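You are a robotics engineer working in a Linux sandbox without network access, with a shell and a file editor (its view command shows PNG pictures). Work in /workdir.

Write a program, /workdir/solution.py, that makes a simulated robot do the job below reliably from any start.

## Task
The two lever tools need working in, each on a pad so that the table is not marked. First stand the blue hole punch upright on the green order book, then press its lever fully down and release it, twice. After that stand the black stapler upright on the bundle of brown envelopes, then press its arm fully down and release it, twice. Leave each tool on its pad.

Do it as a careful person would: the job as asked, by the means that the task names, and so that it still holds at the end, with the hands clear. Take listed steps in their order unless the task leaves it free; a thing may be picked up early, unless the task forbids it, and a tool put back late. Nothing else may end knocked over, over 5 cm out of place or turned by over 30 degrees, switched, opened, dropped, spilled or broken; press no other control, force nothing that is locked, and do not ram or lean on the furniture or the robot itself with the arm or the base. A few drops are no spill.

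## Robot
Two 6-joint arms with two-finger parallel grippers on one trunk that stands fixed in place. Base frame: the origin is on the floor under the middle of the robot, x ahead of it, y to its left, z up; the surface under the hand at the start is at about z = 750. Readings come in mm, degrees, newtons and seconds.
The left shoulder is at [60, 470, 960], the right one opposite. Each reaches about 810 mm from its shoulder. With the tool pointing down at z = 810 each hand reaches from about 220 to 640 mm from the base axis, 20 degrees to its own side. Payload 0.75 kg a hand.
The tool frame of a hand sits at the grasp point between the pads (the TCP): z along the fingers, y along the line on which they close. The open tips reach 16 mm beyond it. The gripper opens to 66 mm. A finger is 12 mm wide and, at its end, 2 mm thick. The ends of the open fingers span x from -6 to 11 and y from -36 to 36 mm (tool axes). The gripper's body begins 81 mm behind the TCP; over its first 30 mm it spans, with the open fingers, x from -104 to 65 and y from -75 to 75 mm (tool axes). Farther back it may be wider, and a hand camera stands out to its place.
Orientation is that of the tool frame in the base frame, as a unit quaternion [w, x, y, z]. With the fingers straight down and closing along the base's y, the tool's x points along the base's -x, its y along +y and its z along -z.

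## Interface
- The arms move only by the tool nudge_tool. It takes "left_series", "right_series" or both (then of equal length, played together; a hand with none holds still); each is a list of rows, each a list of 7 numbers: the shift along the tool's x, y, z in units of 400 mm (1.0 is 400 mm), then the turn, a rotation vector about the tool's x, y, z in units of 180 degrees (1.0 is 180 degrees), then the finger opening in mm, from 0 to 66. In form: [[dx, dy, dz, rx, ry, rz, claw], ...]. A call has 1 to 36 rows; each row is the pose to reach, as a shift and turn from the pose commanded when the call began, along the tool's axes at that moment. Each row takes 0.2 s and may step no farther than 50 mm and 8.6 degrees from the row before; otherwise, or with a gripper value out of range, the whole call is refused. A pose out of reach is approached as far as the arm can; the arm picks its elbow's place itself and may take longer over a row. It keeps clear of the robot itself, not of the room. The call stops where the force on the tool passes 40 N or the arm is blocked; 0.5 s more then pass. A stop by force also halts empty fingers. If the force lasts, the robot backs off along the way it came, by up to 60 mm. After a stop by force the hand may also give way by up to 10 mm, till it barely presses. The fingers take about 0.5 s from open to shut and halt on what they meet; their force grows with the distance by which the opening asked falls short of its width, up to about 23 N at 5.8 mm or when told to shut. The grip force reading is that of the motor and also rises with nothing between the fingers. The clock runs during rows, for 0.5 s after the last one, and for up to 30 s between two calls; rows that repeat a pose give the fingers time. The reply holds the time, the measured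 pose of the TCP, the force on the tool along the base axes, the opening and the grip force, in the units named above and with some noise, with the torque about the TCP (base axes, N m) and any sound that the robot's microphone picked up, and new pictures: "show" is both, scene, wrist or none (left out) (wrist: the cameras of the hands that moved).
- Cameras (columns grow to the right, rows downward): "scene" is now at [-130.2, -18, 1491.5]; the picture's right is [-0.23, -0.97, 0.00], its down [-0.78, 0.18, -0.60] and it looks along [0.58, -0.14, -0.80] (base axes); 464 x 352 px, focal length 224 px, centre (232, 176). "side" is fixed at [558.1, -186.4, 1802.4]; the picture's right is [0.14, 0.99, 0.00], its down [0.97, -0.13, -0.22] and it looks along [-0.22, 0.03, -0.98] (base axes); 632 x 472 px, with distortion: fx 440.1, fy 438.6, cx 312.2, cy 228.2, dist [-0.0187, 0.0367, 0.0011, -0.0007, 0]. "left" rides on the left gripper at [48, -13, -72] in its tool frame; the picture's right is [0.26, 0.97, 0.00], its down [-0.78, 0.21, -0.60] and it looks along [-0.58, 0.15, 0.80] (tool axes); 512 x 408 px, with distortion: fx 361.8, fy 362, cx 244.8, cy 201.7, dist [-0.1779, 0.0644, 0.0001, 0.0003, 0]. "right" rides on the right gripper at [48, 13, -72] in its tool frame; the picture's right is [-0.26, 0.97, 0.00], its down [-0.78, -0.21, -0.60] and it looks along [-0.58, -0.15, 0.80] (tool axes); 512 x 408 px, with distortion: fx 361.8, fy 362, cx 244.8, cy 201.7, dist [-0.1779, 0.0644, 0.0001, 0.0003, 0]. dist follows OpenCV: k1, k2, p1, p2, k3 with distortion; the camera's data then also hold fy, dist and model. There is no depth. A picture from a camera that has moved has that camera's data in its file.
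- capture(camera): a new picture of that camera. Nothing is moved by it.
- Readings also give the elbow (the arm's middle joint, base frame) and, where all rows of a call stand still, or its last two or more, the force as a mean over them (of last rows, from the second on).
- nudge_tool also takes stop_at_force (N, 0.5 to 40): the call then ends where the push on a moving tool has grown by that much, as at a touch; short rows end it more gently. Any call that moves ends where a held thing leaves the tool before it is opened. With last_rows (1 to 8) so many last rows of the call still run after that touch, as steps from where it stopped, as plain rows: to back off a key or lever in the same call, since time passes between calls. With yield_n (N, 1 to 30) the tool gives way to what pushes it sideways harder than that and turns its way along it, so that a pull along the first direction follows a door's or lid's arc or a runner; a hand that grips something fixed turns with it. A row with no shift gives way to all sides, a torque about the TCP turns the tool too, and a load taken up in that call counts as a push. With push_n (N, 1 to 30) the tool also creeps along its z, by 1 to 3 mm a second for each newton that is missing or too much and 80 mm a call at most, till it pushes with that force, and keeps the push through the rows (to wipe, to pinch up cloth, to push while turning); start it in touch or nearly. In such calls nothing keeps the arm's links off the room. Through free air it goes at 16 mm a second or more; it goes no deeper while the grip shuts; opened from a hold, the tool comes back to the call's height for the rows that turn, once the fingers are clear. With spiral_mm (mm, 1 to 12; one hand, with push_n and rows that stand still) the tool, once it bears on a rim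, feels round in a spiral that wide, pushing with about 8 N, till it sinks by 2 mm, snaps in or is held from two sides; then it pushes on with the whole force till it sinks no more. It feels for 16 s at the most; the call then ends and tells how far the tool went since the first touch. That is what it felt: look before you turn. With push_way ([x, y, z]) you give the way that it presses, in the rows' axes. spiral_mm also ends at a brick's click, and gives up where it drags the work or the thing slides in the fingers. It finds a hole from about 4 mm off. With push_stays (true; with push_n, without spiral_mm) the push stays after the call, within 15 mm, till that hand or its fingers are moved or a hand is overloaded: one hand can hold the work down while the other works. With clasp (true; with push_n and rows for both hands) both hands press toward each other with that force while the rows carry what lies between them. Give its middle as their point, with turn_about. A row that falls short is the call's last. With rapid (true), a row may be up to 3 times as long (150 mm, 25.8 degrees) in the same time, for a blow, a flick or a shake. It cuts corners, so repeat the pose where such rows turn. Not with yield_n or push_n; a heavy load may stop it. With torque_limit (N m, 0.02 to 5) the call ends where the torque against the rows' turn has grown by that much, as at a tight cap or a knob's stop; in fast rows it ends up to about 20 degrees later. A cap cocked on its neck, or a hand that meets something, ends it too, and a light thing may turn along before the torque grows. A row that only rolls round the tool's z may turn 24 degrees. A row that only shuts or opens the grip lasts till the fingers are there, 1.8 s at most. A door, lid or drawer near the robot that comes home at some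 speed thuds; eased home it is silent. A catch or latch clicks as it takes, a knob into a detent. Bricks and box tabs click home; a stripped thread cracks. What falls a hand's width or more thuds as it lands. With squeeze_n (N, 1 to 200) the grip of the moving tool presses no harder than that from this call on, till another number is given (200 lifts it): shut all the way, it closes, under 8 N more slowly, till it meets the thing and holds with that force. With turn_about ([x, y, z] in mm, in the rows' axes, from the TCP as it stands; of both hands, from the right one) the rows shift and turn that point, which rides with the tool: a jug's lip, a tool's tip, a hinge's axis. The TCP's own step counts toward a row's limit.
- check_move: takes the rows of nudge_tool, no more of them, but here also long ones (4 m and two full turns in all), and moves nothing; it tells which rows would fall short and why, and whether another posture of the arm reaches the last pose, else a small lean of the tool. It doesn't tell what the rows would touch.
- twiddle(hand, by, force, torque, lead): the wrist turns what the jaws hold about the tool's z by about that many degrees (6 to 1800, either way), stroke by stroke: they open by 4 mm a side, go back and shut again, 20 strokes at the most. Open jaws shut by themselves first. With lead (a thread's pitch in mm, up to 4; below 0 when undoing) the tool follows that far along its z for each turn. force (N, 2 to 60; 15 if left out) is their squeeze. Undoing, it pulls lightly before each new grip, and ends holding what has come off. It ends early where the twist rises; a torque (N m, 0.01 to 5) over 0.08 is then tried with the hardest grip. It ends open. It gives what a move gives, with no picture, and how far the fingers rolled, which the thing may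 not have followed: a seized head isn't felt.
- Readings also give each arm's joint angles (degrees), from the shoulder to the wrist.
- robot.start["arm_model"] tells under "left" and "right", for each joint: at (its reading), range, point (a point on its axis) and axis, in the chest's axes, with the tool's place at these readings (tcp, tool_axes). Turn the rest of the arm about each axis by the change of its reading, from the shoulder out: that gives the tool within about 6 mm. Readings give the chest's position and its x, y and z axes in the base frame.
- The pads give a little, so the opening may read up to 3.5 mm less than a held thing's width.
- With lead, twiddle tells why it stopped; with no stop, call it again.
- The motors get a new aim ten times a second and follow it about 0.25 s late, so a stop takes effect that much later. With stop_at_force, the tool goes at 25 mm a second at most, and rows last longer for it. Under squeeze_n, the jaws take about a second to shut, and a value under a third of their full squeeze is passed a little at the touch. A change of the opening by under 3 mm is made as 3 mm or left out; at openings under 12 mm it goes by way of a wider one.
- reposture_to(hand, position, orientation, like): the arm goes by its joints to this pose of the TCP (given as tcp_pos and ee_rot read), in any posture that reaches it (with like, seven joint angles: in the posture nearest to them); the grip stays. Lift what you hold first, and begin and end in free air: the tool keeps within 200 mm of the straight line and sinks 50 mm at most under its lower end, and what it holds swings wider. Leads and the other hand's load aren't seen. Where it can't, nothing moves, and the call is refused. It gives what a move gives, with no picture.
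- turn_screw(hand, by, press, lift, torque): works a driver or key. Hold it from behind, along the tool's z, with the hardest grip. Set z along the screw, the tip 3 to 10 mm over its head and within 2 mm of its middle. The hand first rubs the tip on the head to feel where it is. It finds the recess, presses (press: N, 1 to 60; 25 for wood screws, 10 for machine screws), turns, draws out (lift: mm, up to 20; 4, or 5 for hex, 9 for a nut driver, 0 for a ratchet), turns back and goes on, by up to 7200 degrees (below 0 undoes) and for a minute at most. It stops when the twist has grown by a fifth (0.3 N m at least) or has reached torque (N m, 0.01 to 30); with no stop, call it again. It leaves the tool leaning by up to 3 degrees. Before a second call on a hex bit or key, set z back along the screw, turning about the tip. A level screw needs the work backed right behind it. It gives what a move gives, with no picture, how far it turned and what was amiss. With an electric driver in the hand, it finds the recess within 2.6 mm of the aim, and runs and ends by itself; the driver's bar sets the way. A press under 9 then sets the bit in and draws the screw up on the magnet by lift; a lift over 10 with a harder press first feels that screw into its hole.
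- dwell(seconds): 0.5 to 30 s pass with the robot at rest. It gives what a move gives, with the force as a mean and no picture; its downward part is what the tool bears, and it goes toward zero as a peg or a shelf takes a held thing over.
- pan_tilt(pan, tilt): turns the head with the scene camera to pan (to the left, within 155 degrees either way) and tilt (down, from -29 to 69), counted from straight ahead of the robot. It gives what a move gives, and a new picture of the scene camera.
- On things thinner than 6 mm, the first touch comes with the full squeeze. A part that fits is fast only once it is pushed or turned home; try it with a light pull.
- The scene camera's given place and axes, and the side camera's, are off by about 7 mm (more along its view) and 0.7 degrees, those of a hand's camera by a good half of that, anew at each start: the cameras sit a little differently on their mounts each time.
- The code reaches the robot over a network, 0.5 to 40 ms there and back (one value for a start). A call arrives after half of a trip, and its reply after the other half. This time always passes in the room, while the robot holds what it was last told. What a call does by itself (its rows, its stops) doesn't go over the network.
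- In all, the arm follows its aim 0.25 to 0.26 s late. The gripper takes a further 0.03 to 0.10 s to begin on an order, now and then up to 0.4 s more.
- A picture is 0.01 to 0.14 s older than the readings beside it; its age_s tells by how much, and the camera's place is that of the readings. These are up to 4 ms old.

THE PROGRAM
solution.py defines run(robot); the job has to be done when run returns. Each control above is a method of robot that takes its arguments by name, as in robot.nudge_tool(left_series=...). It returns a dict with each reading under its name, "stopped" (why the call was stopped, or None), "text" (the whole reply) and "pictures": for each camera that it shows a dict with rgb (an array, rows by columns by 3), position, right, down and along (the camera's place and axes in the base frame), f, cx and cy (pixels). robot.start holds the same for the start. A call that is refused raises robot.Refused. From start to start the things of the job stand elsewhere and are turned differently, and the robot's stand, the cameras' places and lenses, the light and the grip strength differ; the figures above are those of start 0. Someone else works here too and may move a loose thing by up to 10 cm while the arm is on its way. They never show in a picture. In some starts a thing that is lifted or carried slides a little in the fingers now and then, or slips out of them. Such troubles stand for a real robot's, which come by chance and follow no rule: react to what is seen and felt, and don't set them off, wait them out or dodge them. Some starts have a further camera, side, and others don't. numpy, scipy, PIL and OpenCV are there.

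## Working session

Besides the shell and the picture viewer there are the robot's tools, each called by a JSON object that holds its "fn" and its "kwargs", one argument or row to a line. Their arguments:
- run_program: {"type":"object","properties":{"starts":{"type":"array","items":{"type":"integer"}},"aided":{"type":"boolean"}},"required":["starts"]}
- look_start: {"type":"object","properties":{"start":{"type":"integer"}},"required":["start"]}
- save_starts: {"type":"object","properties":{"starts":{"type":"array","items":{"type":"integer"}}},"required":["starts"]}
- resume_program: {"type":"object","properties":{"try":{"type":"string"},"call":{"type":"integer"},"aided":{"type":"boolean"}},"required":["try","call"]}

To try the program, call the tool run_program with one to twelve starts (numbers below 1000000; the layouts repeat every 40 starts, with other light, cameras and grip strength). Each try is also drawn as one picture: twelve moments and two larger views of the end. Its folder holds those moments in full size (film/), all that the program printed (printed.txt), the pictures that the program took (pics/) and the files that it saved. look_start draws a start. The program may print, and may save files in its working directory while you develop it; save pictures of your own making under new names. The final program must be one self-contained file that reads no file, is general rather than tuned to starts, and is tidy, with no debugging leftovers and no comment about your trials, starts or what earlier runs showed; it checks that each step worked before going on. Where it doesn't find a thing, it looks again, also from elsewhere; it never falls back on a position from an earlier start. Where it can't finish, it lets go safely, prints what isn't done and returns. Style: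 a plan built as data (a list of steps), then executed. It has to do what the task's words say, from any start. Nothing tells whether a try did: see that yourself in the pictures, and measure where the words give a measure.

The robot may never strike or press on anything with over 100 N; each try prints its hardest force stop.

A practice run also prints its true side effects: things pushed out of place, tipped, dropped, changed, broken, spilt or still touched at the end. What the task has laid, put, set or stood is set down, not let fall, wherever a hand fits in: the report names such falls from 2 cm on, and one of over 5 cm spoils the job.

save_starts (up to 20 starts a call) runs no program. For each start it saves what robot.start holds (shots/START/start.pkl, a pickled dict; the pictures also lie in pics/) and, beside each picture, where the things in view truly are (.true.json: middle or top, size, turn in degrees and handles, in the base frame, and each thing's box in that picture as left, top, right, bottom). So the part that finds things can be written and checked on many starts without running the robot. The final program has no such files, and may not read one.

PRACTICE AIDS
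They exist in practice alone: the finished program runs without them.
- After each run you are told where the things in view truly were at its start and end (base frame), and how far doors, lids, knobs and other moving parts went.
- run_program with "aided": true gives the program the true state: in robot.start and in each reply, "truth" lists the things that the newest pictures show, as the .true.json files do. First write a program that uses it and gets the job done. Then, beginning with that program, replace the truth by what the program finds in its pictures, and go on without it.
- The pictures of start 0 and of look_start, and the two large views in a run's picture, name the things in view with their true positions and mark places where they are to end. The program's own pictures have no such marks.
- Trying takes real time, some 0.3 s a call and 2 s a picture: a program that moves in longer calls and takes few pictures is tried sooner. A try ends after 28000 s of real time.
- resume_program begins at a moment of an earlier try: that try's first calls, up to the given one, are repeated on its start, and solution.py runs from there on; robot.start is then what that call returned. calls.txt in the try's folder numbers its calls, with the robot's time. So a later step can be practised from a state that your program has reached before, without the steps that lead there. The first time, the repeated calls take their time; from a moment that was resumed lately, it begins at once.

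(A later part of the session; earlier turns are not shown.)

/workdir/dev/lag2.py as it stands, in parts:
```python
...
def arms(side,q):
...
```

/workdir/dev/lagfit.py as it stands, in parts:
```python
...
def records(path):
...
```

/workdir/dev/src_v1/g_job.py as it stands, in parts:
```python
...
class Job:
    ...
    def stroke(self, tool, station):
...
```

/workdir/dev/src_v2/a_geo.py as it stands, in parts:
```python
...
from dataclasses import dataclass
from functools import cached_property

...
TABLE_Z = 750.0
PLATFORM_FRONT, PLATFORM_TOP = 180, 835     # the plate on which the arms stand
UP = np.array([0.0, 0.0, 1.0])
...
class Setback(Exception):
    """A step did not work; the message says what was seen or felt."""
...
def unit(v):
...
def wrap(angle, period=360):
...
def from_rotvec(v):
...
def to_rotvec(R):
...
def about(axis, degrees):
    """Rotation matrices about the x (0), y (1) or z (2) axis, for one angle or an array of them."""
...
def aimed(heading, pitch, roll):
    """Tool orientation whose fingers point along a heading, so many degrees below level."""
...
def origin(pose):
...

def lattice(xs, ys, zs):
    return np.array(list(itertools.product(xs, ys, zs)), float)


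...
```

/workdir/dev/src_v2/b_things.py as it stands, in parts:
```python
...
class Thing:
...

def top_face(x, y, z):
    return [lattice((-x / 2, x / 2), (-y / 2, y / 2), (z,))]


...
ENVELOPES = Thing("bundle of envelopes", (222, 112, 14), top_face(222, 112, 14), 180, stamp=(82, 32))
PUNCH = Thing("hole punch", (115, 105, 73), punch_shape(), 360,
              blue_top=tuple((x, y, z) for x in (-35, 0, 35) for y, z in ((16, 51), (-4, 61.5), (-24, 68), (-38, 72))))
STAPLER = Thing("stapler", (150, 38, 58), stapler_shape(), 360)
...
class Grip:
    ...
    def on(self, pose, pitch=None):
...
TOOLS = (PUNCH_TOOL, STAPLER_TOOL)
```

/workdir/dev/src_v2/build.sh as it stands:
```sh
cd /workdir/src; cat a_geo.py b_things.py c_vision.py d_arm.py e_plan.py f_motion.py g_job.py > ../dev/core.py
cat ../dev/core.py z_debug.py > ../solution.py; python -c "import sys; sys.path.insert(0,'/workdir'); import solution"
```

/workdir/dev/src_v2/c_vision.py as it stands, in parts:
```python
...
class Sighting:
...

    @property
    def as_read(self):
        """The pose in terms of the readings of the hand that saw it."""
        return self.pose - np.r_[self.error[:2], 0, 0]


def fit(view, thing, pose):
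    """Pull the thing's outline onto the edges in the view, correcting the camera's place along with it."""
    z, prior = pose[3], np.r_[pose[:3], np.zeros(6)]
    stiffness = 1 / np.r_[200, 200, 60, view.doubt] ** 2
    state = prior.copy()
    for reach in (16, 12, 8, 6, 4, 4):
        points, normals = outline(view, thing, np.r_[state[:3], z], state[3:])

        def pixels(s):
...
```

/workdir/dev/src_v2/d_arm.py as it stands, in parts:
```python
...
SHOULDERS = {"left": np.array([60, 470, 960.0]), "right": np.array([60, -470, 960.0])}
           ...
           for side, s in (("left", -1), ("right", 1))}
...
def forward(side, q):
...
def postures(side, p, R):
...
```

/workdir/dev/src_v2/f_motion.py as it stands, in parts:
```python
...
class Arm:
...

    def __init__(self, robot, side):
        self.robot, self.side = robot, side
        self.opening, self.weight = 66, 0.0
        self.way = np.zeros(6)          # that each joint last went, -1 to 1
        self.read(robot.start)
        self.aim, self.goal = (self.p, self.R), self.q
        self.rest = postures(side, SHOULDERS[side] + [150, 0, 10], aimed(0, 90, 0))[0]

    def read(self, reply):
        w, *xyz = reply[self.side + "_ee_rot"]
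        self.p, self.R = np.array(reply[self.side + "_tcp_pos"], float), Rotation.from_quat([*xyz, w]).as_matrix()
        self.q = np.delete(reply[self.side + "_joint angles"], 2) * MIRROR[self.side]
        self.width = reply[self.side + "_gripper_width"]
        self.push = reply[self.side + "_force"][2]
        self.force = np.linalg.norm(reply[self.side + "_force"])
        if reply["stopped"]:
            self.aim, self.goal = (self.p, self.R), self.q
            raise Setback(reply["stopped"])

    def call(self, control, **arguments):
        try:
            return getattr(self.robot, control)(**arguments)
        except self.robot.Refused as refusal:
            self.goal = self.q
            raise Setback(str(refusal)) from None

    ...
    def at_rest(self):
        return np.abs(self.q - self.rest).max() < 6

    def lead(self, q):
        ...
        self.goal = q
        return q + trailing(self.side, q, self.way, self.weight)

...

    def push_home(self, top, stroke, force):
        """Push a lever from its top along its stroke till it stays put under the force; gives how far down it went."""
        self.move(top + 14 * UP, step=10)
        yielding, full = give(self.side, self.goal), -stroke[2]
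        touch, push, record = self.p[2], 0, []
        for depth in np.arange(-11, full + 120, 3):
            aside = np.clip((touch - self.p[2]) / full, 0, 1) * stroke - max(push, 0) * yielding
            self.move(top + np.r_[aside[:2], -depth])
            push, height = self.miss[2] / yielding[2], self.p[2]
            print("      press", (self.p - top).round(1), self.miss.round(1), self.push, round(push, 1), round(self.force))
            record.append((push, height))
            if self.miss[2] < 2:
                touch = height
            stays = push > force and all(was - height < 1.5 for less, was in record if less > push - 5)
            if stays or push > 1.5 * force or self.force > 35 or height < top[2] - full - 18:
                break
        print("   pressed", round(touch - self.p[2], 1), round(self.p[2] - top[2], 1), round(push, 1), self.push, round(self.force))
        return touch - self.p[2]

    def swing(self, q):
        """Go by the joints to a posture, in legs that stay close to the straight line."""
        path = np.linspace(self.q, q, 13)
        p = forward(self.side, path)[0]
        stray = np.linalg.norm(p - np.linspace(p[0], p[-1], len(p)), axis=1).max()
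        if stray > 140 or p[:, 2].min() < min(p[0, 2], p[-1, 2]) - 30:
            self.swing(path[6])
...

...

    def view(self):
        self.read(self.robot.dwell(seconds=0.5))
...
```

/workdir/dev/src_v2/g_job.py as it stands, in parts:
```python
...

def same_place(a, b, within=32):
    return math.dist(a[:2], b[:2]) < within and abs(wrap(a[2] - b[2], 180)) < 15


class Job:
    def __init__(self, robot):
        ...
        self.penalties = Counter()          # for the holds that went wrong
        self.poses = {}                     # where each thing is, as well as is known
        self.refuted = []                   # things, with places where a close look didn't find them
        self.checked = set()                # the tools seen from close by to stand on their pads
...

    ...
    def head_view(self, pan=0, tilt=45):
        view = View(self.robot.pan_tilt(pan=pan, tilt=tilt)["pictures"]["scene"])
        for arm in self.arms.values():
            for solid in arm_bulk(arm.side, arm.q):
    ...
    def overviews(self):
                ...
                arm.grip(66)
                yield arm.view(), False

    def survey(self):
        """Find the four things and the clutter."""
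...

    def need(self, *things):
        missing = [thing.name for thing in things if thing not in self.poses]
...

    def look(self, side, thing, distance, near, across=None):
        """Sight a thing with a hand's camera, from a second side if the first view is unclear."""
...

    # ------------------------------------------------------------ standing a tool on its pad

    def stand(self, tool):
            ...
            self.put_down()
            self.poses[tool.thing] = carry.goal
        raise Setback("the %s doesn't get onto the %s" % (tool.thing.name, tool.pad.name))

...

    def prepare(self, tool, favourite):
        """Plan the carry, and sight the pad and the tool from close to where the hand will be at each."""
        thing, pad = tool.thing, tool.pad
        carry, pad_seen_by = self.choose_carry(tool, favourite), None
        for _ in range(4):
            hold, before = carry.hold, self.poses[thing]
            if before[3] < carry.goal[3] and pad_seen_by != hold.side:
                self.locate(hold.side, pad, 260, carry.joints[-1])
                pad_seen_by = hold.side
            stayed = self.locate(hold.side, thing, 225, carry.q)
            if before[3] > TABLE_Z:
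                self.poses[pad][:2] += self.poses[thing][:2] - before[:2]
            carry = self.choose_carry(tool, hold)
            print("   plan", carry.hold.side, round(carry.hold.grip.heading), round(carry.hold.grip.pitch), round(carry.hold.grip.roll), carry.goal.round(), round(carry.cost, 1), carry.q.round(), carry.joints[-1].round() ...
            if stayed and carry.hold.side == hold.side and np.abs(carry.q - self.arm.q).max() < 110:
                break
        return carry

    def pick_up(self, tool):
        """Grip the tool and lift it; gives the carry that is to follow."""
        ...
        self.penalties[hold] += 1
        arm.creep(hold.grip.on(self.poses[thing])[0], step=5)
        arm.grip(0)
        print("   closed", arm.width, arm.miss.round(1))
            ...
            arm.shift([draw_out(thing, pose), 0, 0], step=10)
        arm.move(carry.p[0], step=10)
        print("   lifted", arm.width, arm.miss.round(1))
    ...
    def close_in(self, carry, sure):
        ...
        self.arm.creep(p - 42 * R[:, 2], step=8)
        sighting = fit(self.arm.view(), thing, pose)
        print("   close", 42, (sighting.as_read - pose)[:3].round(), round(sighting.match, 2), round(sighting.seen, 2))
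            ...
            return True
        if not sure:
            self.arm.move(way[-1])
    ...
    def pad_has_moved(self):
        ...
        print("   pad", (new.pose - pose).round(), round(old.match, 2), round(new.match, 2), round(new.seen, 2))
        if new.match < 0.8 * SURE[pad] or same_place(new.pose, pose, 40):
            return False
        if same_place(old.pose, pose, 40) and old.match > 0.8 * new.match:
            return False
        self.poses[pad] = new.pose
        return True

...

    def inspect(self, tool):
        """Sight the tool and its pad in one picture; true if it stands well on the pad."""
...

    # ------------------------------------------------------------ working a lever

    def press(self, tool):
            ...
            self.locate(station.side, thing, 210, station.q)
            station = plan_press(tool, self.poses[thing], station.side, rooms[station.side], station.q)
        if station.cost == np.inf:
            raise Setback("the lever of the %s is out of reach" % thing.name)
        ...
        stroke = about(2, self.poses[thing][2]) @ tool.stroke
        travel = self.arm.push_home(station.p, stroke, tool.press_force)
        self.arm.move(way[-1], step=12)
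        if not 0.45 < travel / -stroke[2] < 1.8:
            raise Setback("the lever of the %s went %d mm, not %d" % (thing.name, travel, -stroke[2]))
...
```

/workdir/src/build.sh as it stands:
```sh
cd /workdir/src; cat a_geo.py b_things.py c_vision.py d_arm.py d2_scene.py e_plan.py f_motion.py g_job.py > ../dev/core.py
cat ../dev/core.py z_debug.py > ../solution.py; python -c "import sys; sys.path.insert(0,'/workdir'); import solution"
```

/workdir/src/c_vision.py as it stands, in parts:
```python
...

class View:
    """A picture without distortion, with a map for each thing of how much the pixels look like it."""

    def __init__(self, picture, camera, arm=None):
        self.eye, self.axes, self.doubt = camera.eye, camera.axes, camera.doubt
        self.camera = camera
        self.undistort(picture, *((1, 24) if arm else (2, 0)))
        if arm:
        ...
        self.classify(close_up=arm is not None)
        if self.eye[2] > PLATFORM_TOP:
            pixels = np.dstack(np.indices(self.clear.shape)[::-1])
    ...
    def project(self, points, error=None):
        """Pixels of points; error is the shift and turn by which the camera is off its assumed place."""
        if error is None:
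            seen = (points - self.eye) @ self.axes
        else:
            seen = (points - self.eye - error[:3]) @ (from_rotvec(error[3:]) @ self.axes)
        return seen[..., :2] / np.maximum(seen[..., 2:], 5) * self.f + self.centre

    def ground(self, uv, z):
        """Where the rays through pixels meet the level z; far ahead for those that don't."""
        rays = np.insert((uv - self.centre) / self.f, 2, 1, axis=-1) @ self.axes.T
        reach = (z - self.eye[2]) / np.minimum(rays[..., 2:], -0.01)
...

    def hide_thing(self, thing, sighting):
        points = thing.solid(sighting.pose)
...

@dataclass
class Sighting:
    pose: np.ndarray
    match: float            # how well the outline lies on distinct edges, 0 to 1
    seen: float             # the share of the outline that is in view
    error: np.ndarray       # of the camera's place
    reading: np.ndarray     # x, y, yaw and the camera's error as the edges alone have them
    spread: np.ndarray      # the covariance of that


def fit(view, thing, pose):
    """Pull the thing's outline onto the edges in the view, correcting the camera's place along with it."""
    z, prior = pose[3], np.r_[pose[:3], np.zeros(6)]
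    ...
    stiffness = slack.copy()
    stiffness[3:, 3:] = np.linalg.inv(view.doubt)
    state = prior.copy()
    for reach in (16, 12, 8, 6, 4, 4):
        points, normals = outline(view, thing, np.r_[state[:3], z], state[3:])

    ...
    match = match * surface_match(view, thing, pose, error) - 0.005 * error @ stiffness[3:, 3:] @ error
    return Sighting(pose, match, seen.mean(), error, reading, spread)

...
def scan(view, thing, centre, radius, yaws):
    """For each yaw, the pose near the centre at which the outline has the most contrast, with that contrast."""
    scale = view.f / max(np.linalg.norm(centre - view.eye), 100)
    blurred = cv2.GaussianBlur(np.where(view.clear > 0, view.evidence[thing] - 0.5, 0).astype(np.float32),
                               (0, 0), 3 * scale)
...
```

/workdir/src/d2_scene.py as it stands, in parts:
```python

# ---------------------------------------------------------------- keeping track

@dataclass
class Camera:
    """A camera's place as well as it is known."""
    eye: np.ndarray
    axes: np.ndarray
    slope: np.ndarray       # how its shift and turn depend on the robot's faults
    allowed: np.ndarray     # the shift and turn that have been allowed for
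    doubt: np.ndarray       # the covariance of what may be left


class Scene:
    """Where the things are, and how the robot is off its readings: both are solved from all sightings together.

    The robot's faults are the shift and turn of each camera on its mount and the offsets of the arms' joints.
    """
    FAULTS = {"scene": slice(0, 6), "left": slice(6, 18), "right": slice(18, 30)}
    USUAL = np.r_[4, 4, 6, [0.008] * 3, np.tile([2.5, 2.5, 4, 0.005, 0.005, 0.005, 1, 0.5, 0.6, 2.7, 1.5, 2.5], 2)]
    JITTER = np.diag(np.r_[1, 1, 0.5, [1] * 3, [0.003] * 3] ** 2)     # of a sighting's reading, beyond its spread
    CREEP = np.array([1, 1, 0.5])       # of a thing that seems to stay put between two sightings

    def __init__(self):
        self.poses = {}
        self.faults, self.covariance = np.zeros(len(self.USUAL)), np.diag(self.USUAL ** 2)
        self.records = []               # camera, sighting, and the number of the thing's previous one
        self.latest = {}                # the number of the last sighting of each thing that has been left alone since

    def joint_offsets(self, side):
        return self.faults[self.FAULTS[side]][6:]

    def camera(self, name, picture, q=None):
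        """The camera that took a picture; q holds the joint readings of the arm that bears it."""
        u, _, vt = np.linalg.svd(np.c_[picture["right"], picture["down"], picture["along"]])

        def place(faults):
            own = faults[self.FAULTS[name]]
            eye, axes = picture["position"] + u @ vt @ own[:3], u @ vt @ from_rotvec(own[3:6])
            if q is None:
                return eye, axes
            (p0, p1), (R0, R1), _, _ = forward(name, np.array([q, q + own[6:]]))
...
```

```bash
cd /workdir/src; python - <<'E'
def edit(p,pairs):
    s=open(p).read()
    for a,b in pairs:
        if isinstance(a,tuple):
            i=s.index(a[0]); j=s.index(a[1],i) if a[1] else len(s); s=s[:i]+b+s[j:]
        else:
            assert s.count(a)==1,(p,a,s.count(a)); s=s.replace(a,b)
    open(p,'w').write(s)
open('/workdir/dev/ed.py','w').write('''def edit(p,pairs):
    p='/workdir/src/'+p; s=open(p).read()
    for a,b in pairs:
        if isinstance(a,tuple):
            i=s.index(a[0]); j=s.index(a[1],i) if a[1] else len(s); s=s[:i]+b+s[j:]
        else:
            assert s.count(a)==1,(p,a,s.count(a)); s=s.replace(a,b)
    open(p,'w').write(s)
''')
edit('b_things.py',[(('def top_face','PUNCH = Thing'),'''def top_layer(x, y, z):
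    return [lattice((-x / 2, x / 2), (-y / 2, y / 2), (z - 4, z))]


BOOK = Thing("order book", (150, 210, 13), top_layer(150, 210, 13), 180)
ENVELOPES = Thing("bundle of envelopes", (221, 111, 14), top_layer(221, 111, 14), 180, stamp=(82, 32))
''')])
edit('c_vision.py',[
('''class View:
    """A picture without''','''@dataclass
class Camera:
    """A camera's place as well as it is known."""
    eye: np.ndarray
    axes: np.ndarray
    slope: np.ndarray       # how its shift and turn depend on the robot's faults
    allowed: np.ndarray     # the shift and turn that have been allowed for
    doubt: np.ndarray       # the covariance of what may be left


class View:
    """A picture without'''),
('''    def __init__(self, picture, camera, arm=None):
        self.eye, self.axes, self.doubt = camera.eye, camera.axes, camera.doubt
        self.camera = camera
''','''    def __init__(self, picture, find_camera, arm=None):
        self.find_camera, self.camera = find_camera, find_camera()
'''),
('if self.eye[2] > PLATFORM_TOP','if self.camera.eye[2] > PLATFORM_TOP'),
(('        if error is None:\n            seen','        return seen[..., :2]'),'''        eye, axes = self.camera.eye, self.camera.axes
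        seen = (points - eye) @ axes if error is None else (points - eye - error[:3]) @ (from_rotvec(error[3:]) @ axes)
'''),
(('        rays = np.insert','    def hide_thing'),'''        eye, rays = self.camera.eye, np.insert((uv - self.centre) / self.f, 2, 1, axis=-1) @ self.camera.axes.T
        return np.where(rays[..., 2:] < -0.01, eye + rays * (z - eye[2]) / np.minimum(rays[..., 2:], -0.01), 1e5)

    def scale(self, point):
        """Pixels to a millimetre at a point."""
        return self.f / max(math.dist(point, self.camera.eye), 100)

'''),
('    error: np.ndarray       # of the camera\'s place\n','    camera: Camera\n    error: np.ndarray       # of the camera\'s place\n'),
('np.linalg.inv(view.doubt)','np.linalg.inv(view.camera.doubt)'),
('seen.mean(), error, reading','seen.mean(), view.camera, error, reading'),
('    for reach in (16, 12, 8, 6, 4, 4):\n','    for reach in (30, 22)[:2 * (view.scale(origin(pose)) > 1.4)] + (16, 12, 8, 6, 4, 4):\n'),
('    scale = view.f / max(np.linalg.norm(centre - view.eye), 100)\n','    scale = view.scale(centre)\n'),
])
open('d2_scene.py','w').write('''

# ---------------------------------------------------------------- keeping track

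def robust_solution(groups, certain):
    """Least squares over groups of equations (rows, values), in which a group that disagrees loses its say."""
    weights = np.ones(len(groups))
    for tolerance in (16, 8, 4, 4, 4, 4):
        rows, values = (np.concatenate([certain[k]] + [w * group[k] for w, group in zip(weights, groups)])
                        for k in (0, 1))
        covariance = np.linalg.inv(rows.T @ rows)
        solution = covariance @ (rows.T @ values)
        weights = np.array([1 / (1 + ((a @ solution - b) ** 2).mean() / tolerance) for a, b in groups])
    return solution, covariance


class Scene:
    """Where the things are, and how the robot is off its readings: both are solved from all sightings together.

    The robot's faults are the shift and turn (radians) of each camera on its mount and the offsets of the joints.
    """
    FAULTS = {"scene": slice(0, 6), "left": slice(6, 18), "right": slice(18, 30)}
    USUAL = np.r_[4, 4, 6, [0.008] * 3, np.tile([2.5, 2.5, 4, 0.005, 0.005, 0.005, 1, 0.5, 0.6, 2.7, 1.5, 2.5], 2)]
    JITTER = np.diag(np.r_[1, 1, 0.5, [1] * 3, [0.003] * 3] ** 2)       # of a sighting's reading, beyond its spread
    CREEP = np.array([1, 1, 0.5])       # of a thing that seems to stay put between two sightings

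    def __init__(self):
        self.poses = {}
        self.faults, self.covariance = np.zeros(len(self.USUAL)), np.diag(self.USUAL ** 2)
        self.records = []               # thing, sighting, and the number of its previous sighting in that place
        self.latest = {}                # the number of the last sighting of each thing that has been left alone since

    def joint_offsets(self, side):
        return self.faults[self.FAULTS[side]][6:]

    def camera(self, name, picture, angles=None):
        """The camera that took a picture; angles are the joint readings of the arm that bears it."""
        u, _, vt = np.linalg.svd(np.c_[picture["right"], picture["down"], picture["along"]])

        def place(faults):
            own = faults[self.FAULTS[name]]
            eye, axes = picture["position"] + u @ vt @ own[:3], u @ vt @ from_rotvec(own[3:6])
            if angles is None:
                return eye, axes
            (p0, p1), (R0, R1), _, _ = forward(name, np.array([angles, angles + own[6:]]))
            return p1 + R1 @ R0.T @ (eye - p0), R1 @ R0.T @ axes

        eye, axes = place(self.faults)
        nudged = [place(self.faults + nudge) for nudge in 1e-4 * np.eye(len(self.faults))]
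        slope = np.array([np.r_[e - eye, to_rotvec(a @ axes.T)] for e, a in nudged]).T / 1e-4
        return Camera(eye, axes, slope, slope @ self.faults, slope @ self.covariance @ slope.T + 4 * self.JITTER[3:, 3:])

    def assume(self, thing, pose):
        """Take a thing to be at a pose where it hasn't been sighted; None if its place is unknown."""
        self.latest.pop(thing, None)
        self.poses.pop(thing, None)
        if pose is not None:
            self.poses[thing] = pose

    def learn(self, thing, sighting):
        """Add a sighting, and solve anew."""
        stayed = thing in self.latest and same_place(self.records[self.latest[thing]][1].pose, sighting.pose, 70)
        self.records.append((thing, sighting, self.latest[thing] if stayed else None))
        self.latest[thing] = len(self.records) - 1
        count = len(self.faults)
        unknowns = np.eye(count + 3 * len(self.records))        # the faults, then a correction to each sighted pose
        faults, corrections = unknowns[:count], unknowns[count:].reshape(len(self.records), 3, -1)
        groups = []
        for correction, (_, now, previous) in zip(corrections, self.records):
            whiten = np.linalg.inv(np.linalg.cholesky(16 * now.spread + self.JITTER))
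            groups.append((whiten @ np.vstack([correction, now.camera.slope @ faults]),
                           whiten @ (now.reading - np.r_[now.pose[:3], -now.camera.allowed])))
            if previous is not None:
                x, y, yaw, _ = self.records[previous][1].pose - now.pose
                groups.append(((correction - corrections[previous]) / self.CREEP[:, None],
                               [x, y, wrap(yaw, 180)] / self.CREEP))
        solution, covariance = robust_solution(groups, (faults / self.USUAL[:, None], np.zeros(count)))
        self.faults, self.covariance = solution[:count], covariance[:count, :count]
        for sighted, number in self.latest.items():
            self.poses[sighted] = self.records[number][1].pose + np.r_[corrections[number] @ solution, 0]
''')
edit('a_geo.py',[('def lattice(','''def same_place(a, b, within):
    """Whether two poses are alike; the two ends of a thing aren't told apart."""
    return math.dist(a[:2], b[:2]) < within and abs(wrap(a[2] - b[2], 180)) < 15 and a[3] == b[3]


def lattice('''),('from functools import cached_property','from functools import cached_property, partial')])
edit('f_motion.py',[
(('    def __init__(self, robot, side):','    def call('),'''    def __init__(self, robot, side):
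        self.robot, self.side = robot, side
        self.opening, self.weight = 66, 0.0
        self.offsets = np.zeros(6)      # of the joints from their readings
        self.way = np.zeros(6)          # that each joint last went, -1 to 1
        self.read(robot.start)
        self.aim, self.goal = forward(side, self.angles)[:2], self.q
        self.rest = postures(side, SHOULDERS[side] + [150, 0, 10], aimed(0, 90, 0))[0]

    def read(self, reply):
        self.tcp = np.array(reply[self.side + "_tcp_pos"], float)
        self.angles = np.delete(reply[self.side + "_joint angles"], 2) * MIRROR[self.side]
        self.width = reply[self.side + "_gripper_width"]
        self.push = reply[self.side + "_force"][2]
        self.force = np.linalg.norm(reply[self.side + "_force"])
        self.thud = "thud" in str(reply.get("heard"))
        if reply["stopped"]:
            self.aim, self.goal = forward(self.side, self.angles)[:2], self.q
            raise Setback(reply["stopped"])

    def correct(self, offsets):
        self.goal, self.offsets = self.goal + offsets - self.offsets, offsets

'''),
('''    @property
    def target(self):''','''    @property
    def q(self):
        return self.angles + self.offsets

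    @property
    def p(self):
        return self.tcp + forward(self.side, self.q)[0] - forward(self.side, self.angles)[0]

    @property
    def R(self):
        return forward(self.side, self.q)[1]

    @property
    def target(self):'''),
('np.abs(self.q - self.rest).max() < 6','(np.abs(self.q - self.rest) < [5, 5, 5, 12, 12, 12]).all()'),
('return q + trailing(self.side, q, self.way, self.weight)','return q - self.offsets + trailing(self.side, q, self.way, self.weight)'),
(('    def push_home','    def swing'),'''    def push_home(self, top, stroke, force):
        """Push a lever from its top along its stroke till it stays put under the force.

        Gives how far down it went, and whether it was heard to come home.
        """
        self.move(top + 14 * UP, step=10)
        yielding, full = give(self.side, self.goal), -stroke[2]
        touch, push, home, free, record = self.p[2], 0, False, [], []
        for depth in np.arange(-11, full + 120, 3):
            aside = np.clip((touch - self.p[2]) / full, 0, 1) * stroke - max(push, 0) * yielding
            self.move(top + np.r_[aside[:2], -depth])
            push, height = self.miss[2] / yielding[2], self.p[2]
            print("      press", (self.p - top).round(1), self.miss.round(1), self.push, round(push, 1), round(self.force))
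            record.append((push, height))
            free += [self.miss[2]] * (len(free) < 3)
            home = home or self.thud
            if self.miss[2] < min(np.median(free), 1) + 1.7:
                touch = height
            stays = push > force and all(was - height < 1.5 for less, was in record if less > push - 5)
            if stays or push > 1.5 * force or self.force > 35 or height < top[2] - full - 14:
                break
        print("   pressed", round(touch - self.p[2], 1), round(self.p[2] - top[2], 1), round(push, 1), self.push, round(self.force), home)
        return touch - self.p[2], home

'''),
(('    def view(self):',None),'''    def view(self, scene):
        self.read(self.robot.dwell(seconds=0.5))
        picture = self.robot.capture(camera=self.side)["pictures"][self.side]
        return View(picture, partial(scene.camera, self.side, picture, self.angles), self)
'''),
])
edit('g_job.py',[
(('def same_place','class Job'),''),
('''        self.poses = {}                     # where each thing is, as well as is known
''','''        self.scene = Scene()
        self.poses = self.scene.poses
        self.acquainted = set()             # hands, with the tools that they have looked at from above
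'''),
('''        view = View(self.robot.pan_tilt(pan=pan, tilt=tilt)["pictures"]["scene"])
''','''        picture = self.robot.pan_tilt(pan=pan, tilt=tilt)["pictures"]["scene"]
        view = View(picture, partial(self.scene.camera, "scene", picture))
'''),
('yield arm.view(), False','yield arm.view(self.scene), False'),
(('    def survey(self):','    def need('),'''    def take_in(self, view, thing, sighting):
        """Accept a sighting: it tells where the thing is, and a little about the robot."""
        if len(thing.parts) > 1:
            view.hide_thing(thing, sighting)
        self.scene.learn(thing, sighting)
        view.camera = view.find_camera()
        for side, arm in self.arms.items():
            arm.correct(self.scene.joint_offsets(side))

    def survey(self):
        """Find the four things and the clutter."""
        found = {}
        for view, plain in self.overviews():
            for thing in (thing for thing in THINGS if thing not in found):
                def trust(sighting):
                    return sighting.match - 0.2 * sum(other is thing and math.dist(sighting.pose[:2], place[:2]) < 45
                                                      for other, place in self.refuted)

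                best = max(search(view, thing, WORK_AREA, 112, tries=12), key=trust)
                print("   survey", thing.name, best.pose.round(), round(best.match, 2), round(best.seen, 2))
                if best.match > SURE[thing]:
                    found[thing] = view.camera.eye
                    view.hide_thing(thing, best)
                    self.take_in(view, thing, best)
            if plain:
                uv = view.project(Room.cells())
                other = (sample(view.wood, uv) < 0.5) & (sample(view.clear, uv) > 0)
                self.clutter = cv2.morphologyEx(other.astype(np.uint8), cv2.MORPH_OPEN, np.ones((4, 4), np.uint8))
            if len(found) == len(THINGS):
                break
        for thing in THINGS:
            if thing not in found:
                self.scene.assume(thing, None)
        for tool in TOOLS:
            if tool.thing in found and tool.pad in found:
                self.raise_onto_pad(tool, found[tool.thing])
        self.checked.clear()

    def raise_onto_pad(self, tool, eye):
        """A tool that was taken to stand on the table may be on its pad, a little nearer along the line of sight."""
        pose, pad_pose = self.poses[tool.thing], self.poses[tool.pad]
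        x, y, _ = raised = origin(pose) + (eye - origin(pose)) * tool.pad.size[2] / (eye[2] - TABLE_Z)
        if (np.abs((raised - origin(pad_pose)) @ about(2, pad_pose[2]))[:2] < np.array(tool.pad.size[:2]) / 2).all():
            self.scene.assume(tool.thing, np.array([x, y, pose[2], TABLE_Z + tool.pad.size[2]]))

'''),
(('    def look(self','    # ------------------------------------------------------------ standing'),'''    def sight(self, view, thing):
        """Look for a thing in a hand's view, around where it should be; true if it is found."""
        pose = self.poses[thing]
        for radius, least in ((40, SURE_CLOSE_UP[thing] + 0.1), (128, SURE_CLOSE_UP[thing])):
            sightings = search(view, thing, [origin(pose)], radius, tries=4) + [fit(view, thing, pose)]
            best = max(sightings, key=lambda s: s.match + 0.08 * (abs(wrap(s.pose[2] - pose[2], thing.symmetry)) < 30))
            print("   look", thing.name, best.pose.round(), round(best.match, 2), [round(o.match, 2) for o in sightings], round(best.seen, 2))
            if best.match > least - 0.12 * same_place(best.pose, pose, 12):
                self.take_in(view, thing, best)
                return True
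        return False

    def glance(self, view, things):
        """Take in those of the things that happen to be well seen in their places."""
        for thing in things:
            ray = origin(self.poses[thing]) - view.camera.eye
            if np.linalg.norm(ray) < 600 and unit(ray)[2] < -0.55 and unit(ray) @ view.camera.axes[:, 2] > 0.75:
                sighting = fit(view, thing, self.poses[thing])
                print("   glance", thing.name, sighting.pose.round(), round(sighting.match, 2), round(sighting.seen, 2))
                if sighting.match > SURE_CLOSE_UP[thing] + 0.1 and same_place(sighting.pose, self.poses[thing], 20):
                    self.take_in(view, thing, sighting)

    def look(self, side, thing, distance, near, across=None):
        """Sight a thing with a hand's camera, from a second side if need be; gives the view in which it is found."""
        avoid = None
        for _ in range(2):
            target = origin(self.poses[thing]) + 0.4 * thing.size[2] * UP
            station = plan_look(side, self.room(side), target, distance, near, across, avoid)
            if station.cost == np.inf:
                break
            self.go(side, station.q)
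            self.arm.grip(66)
            view = self.arm.view(self.scene)
            if self.sight(view, thing):
                self.glance(view, [other for other in THINGS if other in self.poses and other is not thing])
                return view
            avoid = station.R @ CAMERAS[side][1]
        return None

    def locate(self, side, thing, distance, near, across=None):
        """Like look, for a thing that has to be found."""
        view = self.look(side, thing, distance, near, across)
        if view is None:
            self.refuted.append((thing, self.poses[thing]))
            raise Setback("the %s isn't where it was" % thing.name)
        return view

'''),
('            self.poses[tool.thing] = carry.goal\n','            self.scene.assume(tool.thing, carry.goal)\n'),
(('    def prepare(self','    def pick_up'),'''    def prepare(self, tool, favourite):
        """Plan the carry, and sight the pad and the tool with the hand that is to do it."""
        thing = tool.thing
        carry = self.choose_carry(tool, favourite)
        for _ in range(4):
            hold = carry.hold
            if (hold.side, tool) not in self.acquainted and self.poses[thing][3] == TABLE_Z:
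                self.look(hold.side, tool.pad, 280, carry.joints[-1])
                self.locate(hold.side, thing, 320, self.arms[hold.side].rest)
                self.acquainted.add((hold.side, tool))
            before = self.poses[thing]
            self.locate(hold.side, thing, 225, carry.q)
            carry = self.choose_carry(tool, hold)
            print("   plan", carry.hold.side, round(carry.hold.grip.heading), round(carry.hold.grip.pitch), round(carry.hold.grip.roll), carry.goal.round(), round(carry.cost, 1), carry.q.round(), carry.joints[-1].round(), "z", (carried(carry.hold.load, carry.p, carry.R)[..., 2].min(-1) - 750)[::3].round())
            if carry.hold.side == hold.side and same_place(before, self.poses[thing], 25):
                break
        return carry

'''),
('''        arm.creep(hold.grip.on(self.poses[thing])[0], step=5)
''','''        self.scene.assume(thing, self.poses[thing])
        p, R = hold.grip.on(self.poses[thing])
        arm.move(p - 36 * R[:, 2], R)
        arm.creep(p, step=5)
'''),
('arm.move(carry.p[0], step=10)','arm.move(carry.p[0], carry.R[0], step=10)'),
(('        sighting = fit(self.arm.view(), thing, pose)','        if not sure:'),'''        view = self.arm.view(self.scene)
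        sighting = fit(view, thing, pose)
        print("   close", 42, (sighting.pose - pose)[:3].round(), round(sighting.match, 2), round(sighting.seen, 2))
        if sighting.match > 0.6 * np.clip(sighting.seen, 0.4, 0.6) and same_place(sighting.pose, pose, 15):
            self.take_in(view, thing, sighting)
            return True
'''),
('same_place(new.pose, pose, 40)','same_place(new.pose, pose, 28)'),
('same_place(old.pose, pose, 40)','same_place(old.pose, pose, 28)'),
('        self.poses[pad] = new.pose\n','        self.scene.assume(pad, new.pose)\n'),
(('    def inspect(self','    # ------------------------------------------------------------ working'),'''    def stands_well(self, tool, lenience=0):
        pose, pad_pose = self.poses[tool.thing], self.poses[tool.pad]
        margin, off = pad_margin(tool, pose, pad_pose) + lenience, math.dist(pose[:2], pad_pose[:2]) - lenience
        return (margin > 2 and off < 36) or (margin > -6 and off < 15)

    def inspect(self, tool):
        """Sight the tool and its pad from close by; true if it stands well on the pad."""
        thing = tool.thing
        view = self.locate(self.arm.side, thing, 320, self.arm.q, self.poses[thing][2] if thing is STAPLER else None)
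        if self.scene.records[self.scene.latest.get(tool.pad, 0)][1].camera.eye is not None:
            self.sight(view, tool.pad)
        print("   inspect", self.poses[tool.pad].round(), 0, 0, "margin", round(pad_margin(tool, self.poses[thing], self.poses[tool.pad])), "off", (self.poses[thing] - self.poses[tool.pad]).round())
        if self.stands_well(tool):
            self.checked.add(tool)
        return tool in self.checked

'''),
('''            station = plan_press(tool, self.poses[thing], station.side, rooms[station.side], station.q)
''','''            if not self.stands_well(tool, lenience=8):
                raise Setback("the %s has moved on its pad" % thing.name)
            station = plan_press(tool, self.poses[thing], station.side, rooms[station.side], station.q)
'''),
('travel = self.arm.push_home','travel, home = self.arm.push_home'),
('if not 0.45 < travel / -stroke[2] < 1.8:','if not (0.25 if home else 0.5) < travel / -stroke[2] < 1.7:'),
])
E
grep -n "def inspect" -A 12 g_job.py
```

```text
308:    def inspect(self, tool):
309-        """Sight the tool and its pad from close by; true if it stands well on the pad."""
310-        thing = tool.thing
311-        view = self.locate(self.arm.side, thing, 320, self.arm.q, self.poses[thing][2] if thing is STAPLER else None)
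312-        if self.scene.records[self.scene.latest.get(tool.pad, 0)][1].camera.eye is not None:
313-            self.sight(view, tool.pad)
314-        print("   inspect", self.poses[tool.pad].round(), 0, 0, "margin", round(pad_margin(tool, self.poses[thing], self.poses[tool.pad])), "off", (self.poses[thing] - self.poses[tool.pad]).round())
315-        if self.stands_well(tool):
316-            self.checked.add(tool)
317-        return tool in self.checked
318-
319-    # ------------------------------------------------------------ working a lever
320-
```

```bash
cd /workdir/dev; python - <<'E'
from ed import edit
edit('c_vision.py',[('''        self.find_camera, self.camera = find_camera, find_camera()
''','''        self.find_camera, self.camera = find_camera, find_camera()
        self.known = set()      # the things that have been found in it
''')])
edit('g_job.py',[
('''        if len(thing.parts) > 1:
            view.hide_thing(thing, sighting)
''','''        view.hide_thing(thing, sighting)
        view.known.add(thing)
'''),
(('                def trust(sighting):','            if plain:'),'''                sightings = [s for s in search(view, thing, WORK_AREA, 112, tries=12) if s.match > SURE[thing]]
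                best = max(sightings, key=partial(self.trust, thing), default=None)
                print("   survey", thing.name, *((best.pose.round(), round(best.match, 2), round(best.seen, 2)) if best else ()))
                if best and (self.trust(thing, best) > SURE[thing] - 0.15 or not plain):
                    found[thing] = view.camera.eye
                    self.take_in(view, thing, best)
'''),
('''    def survey(self):''','''    def trust(self, thing, sighting):
        """A sighting counts for less in a place where close looks didn't find the thing."""
        return sighting.match - 0.2 * sum(other is thing and math.dist(sighting.pose[:2], place[:2]) < 45
                                          for other, place in self.refuted)

    def survey(self):'''),
(('    def glance(self','            ray = origin'),'''    def glance(self, view):
        """Take in the other things that happen to be well seen in their places."""
        for thing in (thing for thing in THINGS if thing in self.poses and thing not in view.known):
'''),
('self.glance(view, [other for other in THINGS if other in self.poses and other is not thing])','self.glance(view)'),
('        if self.scene.records[self.scene.latest.get(tool.pad, 0)][1].camera.eye is not None:\n','        if tool.pad not in view.known:\n'),
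])
E
cd ..; sh src/build.sh; cd dev; sed -i "s/if l.startswith('   close '): .*/if l.startswith('   close '): out.append('c' if float(w[-2])>.6*min(max(float(w[-1]),.4),.6) else '?')/" summ.py
```

```text
(no output)
```

{"fn": "run_program", "kwargs": {
  "starts": [19,9,15,26,27,28],
  "aided": true
}}

```text
start 19: the program ran to its end; ended at 275 s after 232 calls; force stops 0; side effects: none; picture: runs/014_start19/film.png
truly, at the start (base frame, mm): hole punch middle [287.0, -74.0, 769.0], turned 97.0 degrees; order book middle [515.0, -97.0, 756.0], turned -97.0 degrees; hole punch lever middle [297.0, -73.0, 808.0], turned to -0.0 degrees (shut 0.0, open 16.0); stapler middle [265.0, 246.0, 766.0], turned 106.0 degrees; bundle of envelopes middle [499.0, 136.0, 757.0], turned 143.0 degrees; stapler arm middle [265.0, 247.0, 791.0], turned to -0.0 degrees (shut 0.0, open 9.0)
truly, at the end (base frame, mm): hole punch middle [514.0, -103.0, 782.0], turned 176.0 degrees; order book middle [515.0, -97.0, 756.0], turned -97.0 degrees; hole punch lever middle [515.0, -93.0, 821.0], turned to -0.0 degrees (shut 0.0, open 16.0); stapler middle [501.0, 141.0, 780.0], turned 144.0 degrees; bundle of envelopes middle [499.0, 136.0, 757.0], turned 143.0 degrees; stapler arm middle [500.0, 142.0, 805.0], turned to -0.0 degrees (shut 0.0, open 9.0)
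truly, parts that move: hole punch lever turns from 0 (shut) to 16 (open) degrees: -0 at the start, -0 to 16 on the way, -0 at the end; stapler arm turns from 0 (shut) to 9 (open) degrees: -0 at the start, -0 to 9 on the way, -0 at the end

start 9: the program ran to its end; ended at 347 s after 278 calls; force stops 0; side effects: none; picture: runs/014_start9/film.png
truly, at the start (base frame, mm): hole punch middle [414.0, -353.0, 769.0], turned -165.0 degrees; order book middle [687.0, -240.0, 756.0], turned 92.0 degrees; hole punch lever middle [411.0, -343.0, 808.0], turned to -0.0 degrees (shut 0.0, open 16.0); stapler middle [334.0, 187.0, 766.0], turned 12.0 degrees; bundle of envelopes middle [565.0, -63.0, 757.0], turned -1.0 degrees; stapler arm middle [335.0, 187.0, 791.0], turned to -0.0 degrees (shut 0.0, open 9.0)
truly, at the end (base frame, mm): hole punch middle [690.0, -230.0, 782.0], turned -88.0 degrees; order book middle [688.0, -240.0, 756.0], turned 92.0 degrees; hole punch lever middle [680.0, -230.0, 821.0], turned to -0.0 degrees (shut 0.0, open 16.0); stapler middle [560.0, -61.0, 780.0], turned 180.0 degrees; bundle of envelopes middle [566.0, -62.0, 757.0], turned -1.0 degrees; stapler arm middle [559.0, -61.0, 805.0], turned to -0.0 degrees (shut 0.0, open 9.0)
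truly, parts that move: hole punch lever turns from 0 (shut) to 16 (open) degrees: -0 at the start, -0 to 16 on the way, -0 at the end; stapler arm turns from 0 (shut) to 9 (open) degrees: -0 at the start, -0 to 9 on the way, -0 at the end

start 15: the program ran to its end; ended at 249 s after 208 calls; force stops 0; side effects: none; picture: runs/014_start15/film.png
truly, at the start (base frame, mm): hole punch middle [349.0, -215.0, 769.0], turned 26.0 degrees; order book middle [610.0, -171.0, 756.0], turned -7.0 degrees; hole punch lever middle [354.0, -224.0, 808.0], turned to -0.0 degrees (shut 0.0, open 16.0); stapler middle [259.0, 155.0, 766.0], turned -83.0 degrees; bundle of envelopes middle [449.0, 131.0, 757.0], turned -5.0 degrees; stapler arm middle [259.0, 154.0, 791.0], turned to -0.0 degrees (shut 0.0, open 9.0)
truly, at the end (base frame, mm): hole punch middle [620.0, -175.0, 782.0], turned -98.0 degrees; order book middle [611.0, -170.0, 756.0], turned -7.0 degrees; hole punch lever middle [610.0, -174.0, 821.0], turned to -0.0 degrees (shut 0.0, open 16.0); stapler middle [448.0, 129.0, 780.0], turned -4.0 degrees; bundle of envelopes middle [451.0, 129.0, 757.0], turned -5.0 degrees; stapler arm middle [449.0, 129.0, 805.0], turned to -0.0 degrees (shut 0.0, open 9.0)
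truly, parts that move: hole punch lever turns from 0 (shut) to 16 (open) degrees: -0 at the start, -0 to 16 on the way, -0 at the end; stapler arm turns from 0 (shut) to 9 (open) degrees: -0 at the start, -0 to 9 on the way, -0 at the end

start 26: the program ran to its end; ended at 281 s after 233 calls; force stops 0; side effects: none; picture: runs/014_start26/film.png
truly, at the start (base frame, mm): hole punch middle [308.0, -174.0, 769.0], turned 113.0 degrees; order book middle [518.0, -189.0, 756.0], turned -93.0 degrees; hole punch lever middle [317.0, -170.0, 808.0], turned to -0.0 degrees (shut 0.0, open 16.0); stapler middle [279.0, 75.0, 766.0], turned 107.0 degrees; bundle of envelopes middle [408.0, 95.0, 757.0], turned 97.0 degrees; stapler arm middle [279.0, 76.0, 791.0], turned to -0.0 degrees (shut 0.0, open 9.0); wave pouch middle [622.0, -431.0, 759.0], its own corners [[505.0, -360.0, 762.0], [509.0, -506.0, 766.0], [552.0, -527.0, 762.0], [806.0, -418.0, 762.0]], 96% lying open; owl pouch middle [676.0, -614.0, 759.0], its own corners [[564.0, -532.0, 762.0], [559.0, -678.0, 766.0], [598.0, -703.0, 761.0], [864.0, -619.0, 762.0]], 98% lying open
truly, at the end (base frame, mm): hole punch middle [519.0, -191.0, 782.0], turned -12.0 degrees; order book middle [519.0, -189.0, 756.0], turned -93.0 degrees; hole punch lever middle [517.0, -201.0, 821.0], turned to -0.0 degrees (shut 0.0, open 16.0); stapler middle [408.0, 93.0, 780.0], turned 98.0 degrees; bundle of envelopes middle [408.0, 94.0, 757.0], turned 97.0 degrees; stapler arm middle [408.0, 94.0, 805.0], turned to -0.0 degrees (shut 0.0, open 9.0)
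truly, parts that move: hole punch lever turns from 0 (shut) to 16 (open) degrees: -0 at the start, -0 to 16 on the way, -0 at the end; stapler arm turns from 0 (shut) to 9 (open) degrees: -0 at the start, -0 to 9 on the way, -0 at the end

start 27: the program ran to its end; ended at 309 s after 247 calls; force stops 0; side effects: none; picture: runs/014_start27/film.png
truly, at the start (base frame, mm): hole punch middle [319.0, -130.0, 769.0], turned 31.0 degrees; order book middle [551.0, -222.0, 756.0], turned -78.0 degrees; hole punch lever middle [324.0, -139.0, 808.0], turned to -0.0 degrees (shut 0.0, open 16.0); stapler middle [294.0, 101.0, 766.0], turned -33.0 degrees; bundle of envelopes middle [590.0, 82.0, 757.0], turned -90.0 degrees; stapler arm middle [295.0, 100.0, 791.0], turned to -0.0 degrees (shut 0.0, open 9.0); owl pouch middle [708.0, 313.0, 759.0], its own corners [[597.0, 392.0, 759.0], [591.0, 248.0, 769.0], [624.0, 224.0, 750.0], [891.0, 310.0, 762.0]], 97% lying open
truly, at the end (base frame, mm): hole punch middle [556.0, -218.0, 782.0], turned -79.0 degrees; order book middle [552.0, -221.0, 756.0], turned -79.0 degrees; hole punch lever middle [546.0, -220.0, 821.0], turned to -0.0 degrees (shut 0.0, open 16.0); stapler middle [588.0, 82.0, 780.0], turned 104.0 degrees; bundle of envelopes middle [589.0, 83.0, 757.0], turned -90.0 degrees; stapler arm middle [587.0, 84.0, 805.0], turned to -0.0 degrees (shut 0.0, open 9.0)
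truly, parts that move: hole punch lever turns from 0 (shut) to 16 (open) degrees: -0 at the start, -0 to 16 on the way, -0 at the end; stapler arm turns from 0 (shut) to 9 (open) degrees: -0 at the start, -0 to 9 on the way, -0 at the end

start 28: the program ran to its end; ended at 249 s after 208 calls; force stops 0; side effects: none; picture: runs/014_start28/film.png
truly, at the start (base frame, mm): hole punch middle [313.0, -236.0, 769.0], turned -10.0 degrees; order book middle [594.0, -202.0, 756.0], turned -80.0 degrees; hole punch lever middle [311.0, -246.0, 808.0], turned to -0.0 degrees (shut 0.0, open 16.0); stapler middle [359.0, 233.0, 766.0], turned 39.0 degrees; bundle of envelopes middle [510.0, 164.0, 757.0], turned 90.0 degrees; stapler arm middle [360.0, 234.0, 791.0], turned to -0.0 degrees (shut 0.0, open 9.0); wave pouch middle [622.0, -431.0, 759.0], its own corners [[505.0, -360.0, 762.0], [509.0, -506.0, 766.0], [552.0, -527.0, 762.0], [806.0, -418.0, 762.0]], 96% lying open
truly, at the end (base frame, mm): hole punch middle [595.0, -201.0, 782.0], turned -81.0 degrees; order book middle [595.0, -201.0, 756.0], turned -80.0 degrees; hole punch lever middle [584.0, -202.0, 821.0], turned to -0.0 degrees (shut 0.0, open 16.0); stapler middle [507.0, 158.0, 780.0], turned 91.0 degrees; bundle of envelopes middle [511.0, 163.0, 757.0], turned 90.0 degrees; stapler arm middle [507.0, 160.0, 805.0], turned to -0.0 degrees (shut 0.0, open 9.0)
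truly, parts that move: hole punch lever turns from 0 (shut) to 16 (open) degrees: -0 at the start, -0 to 16 on the way, -0 at the end; stapler arm turns from 0 (shut) to 9 (open) degrees: -0 at the start, -0 to 9 on the way, -0 at the end
```

```bash
cd /workdir/dev; python summ.py 014; grep -h "   close " ../runs/014_*/debug.txt | tr '\n' ';' | sed 's/   close 42//g; s/  */ /g'; echo; grep -h "closed" ../runs/014_*/debug.txt | tr '\n' ';' | sed 's/   closed//g; s/  */ /g'
```

```text
014_9 ? ? Gr17 [m13 4,4] P20/-16/19/22 P21/-16/18/26 | c Gl90 c Gr47 [m31 -1,5] P15/-12/13/24 P15/-12/13/25 cpu 42
014_15 c Gr24 [m15 6,-6] P20/-16/19/28 P20/-16/19/28 | c Gl90 [m33 -2,1] P11/-15/13/21 P15/-16/12/22 cpu 27
014_19 ? ? Gl24 [m17 10,-4] P21/-14/19/19 P20/-14/19/18 | c Gl90 [m29 5,4] P12/-11/14/23 P13/-11/14/25 cpu 30
014_26 c Gr54 [m-5 8,16] c Gr24 [m12 1,3] P18/-20/19/30 P19/-20/18/28 | c Gl90 [m32 4,0] P13/-10/13/23 P12/-10/13/23 cpu 31
014_27 c Gr24 [m11 7,7] P18/-20/20/30 P19/-20/20/30 | c Gl90 c Gl40 [m17 4,-0] P17/-13/13/19 P16/-12/12/15 cpu 40
014_28 c Gr17 [m13 0,4] P19/-16/20/30 P20/-16/20/30 | c Gl75 [m31 -2,-4] P12/-15/14/25 P14/-14/12/23 cpu 27
 [-2. -5. -0.] 0.84 0.62; [1. 0. 0.] 0.7 0.64; [-1. 2. -0.] 0.29 0.62; [-2. 1. 0.] 0.29 0.61; [-1. 3. -0.] 0.81 0.63; [-3. -3. -0.] 0.56 0.52; [ 1. -8. -0.] 0.68 0.48; [-2. 4. -0.] 0.81 0.63; [-1. -7. 0.] 0.56 0.61; [-0. 1. 0.] 0.79 0.62; [ 1. -1. -0.] 0.37 0.45; [-0. -3. 0.] 0.77 0.6; [ 7. 4. -1.] 0.51 0.52; [ 8. -2. 338.] 0.18 0.48; [ 6. -1. 340.] 0.17 0.47; [2. 1. 1.] 0.63 0.68; [-2. -2. -1.] 0.62 0.51;
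 10.0 [-1.2 -0.4 -0.3]; 32.5 [-1.2 2. -1. ]; 11.7 [-0.1 -4.9 5. ]; 31.9 [-1.5 1.2 -2.4]; 20.8 [ 2.4 -0.3 9.6]; 10.2 [0.7 1.7 0.1]; 31.4 [-1.1 -0.1 -2.1]; 9.9 [-1.2 0.2 -0.9]; 32.3 [-0.1 1.8 -1.7]; 35.0 [ 0.9 -0.8 0.8]; 9.2 [ 1.1 0.8 -0. ]; 33.6 [-1.7 0.5 -1.3]; 8.9 [ 0.7 -1. 0.9]; 32.1 [-0.3 1.5 -2.3]; 33.5 [ 2. 0.4 -0.5];
```

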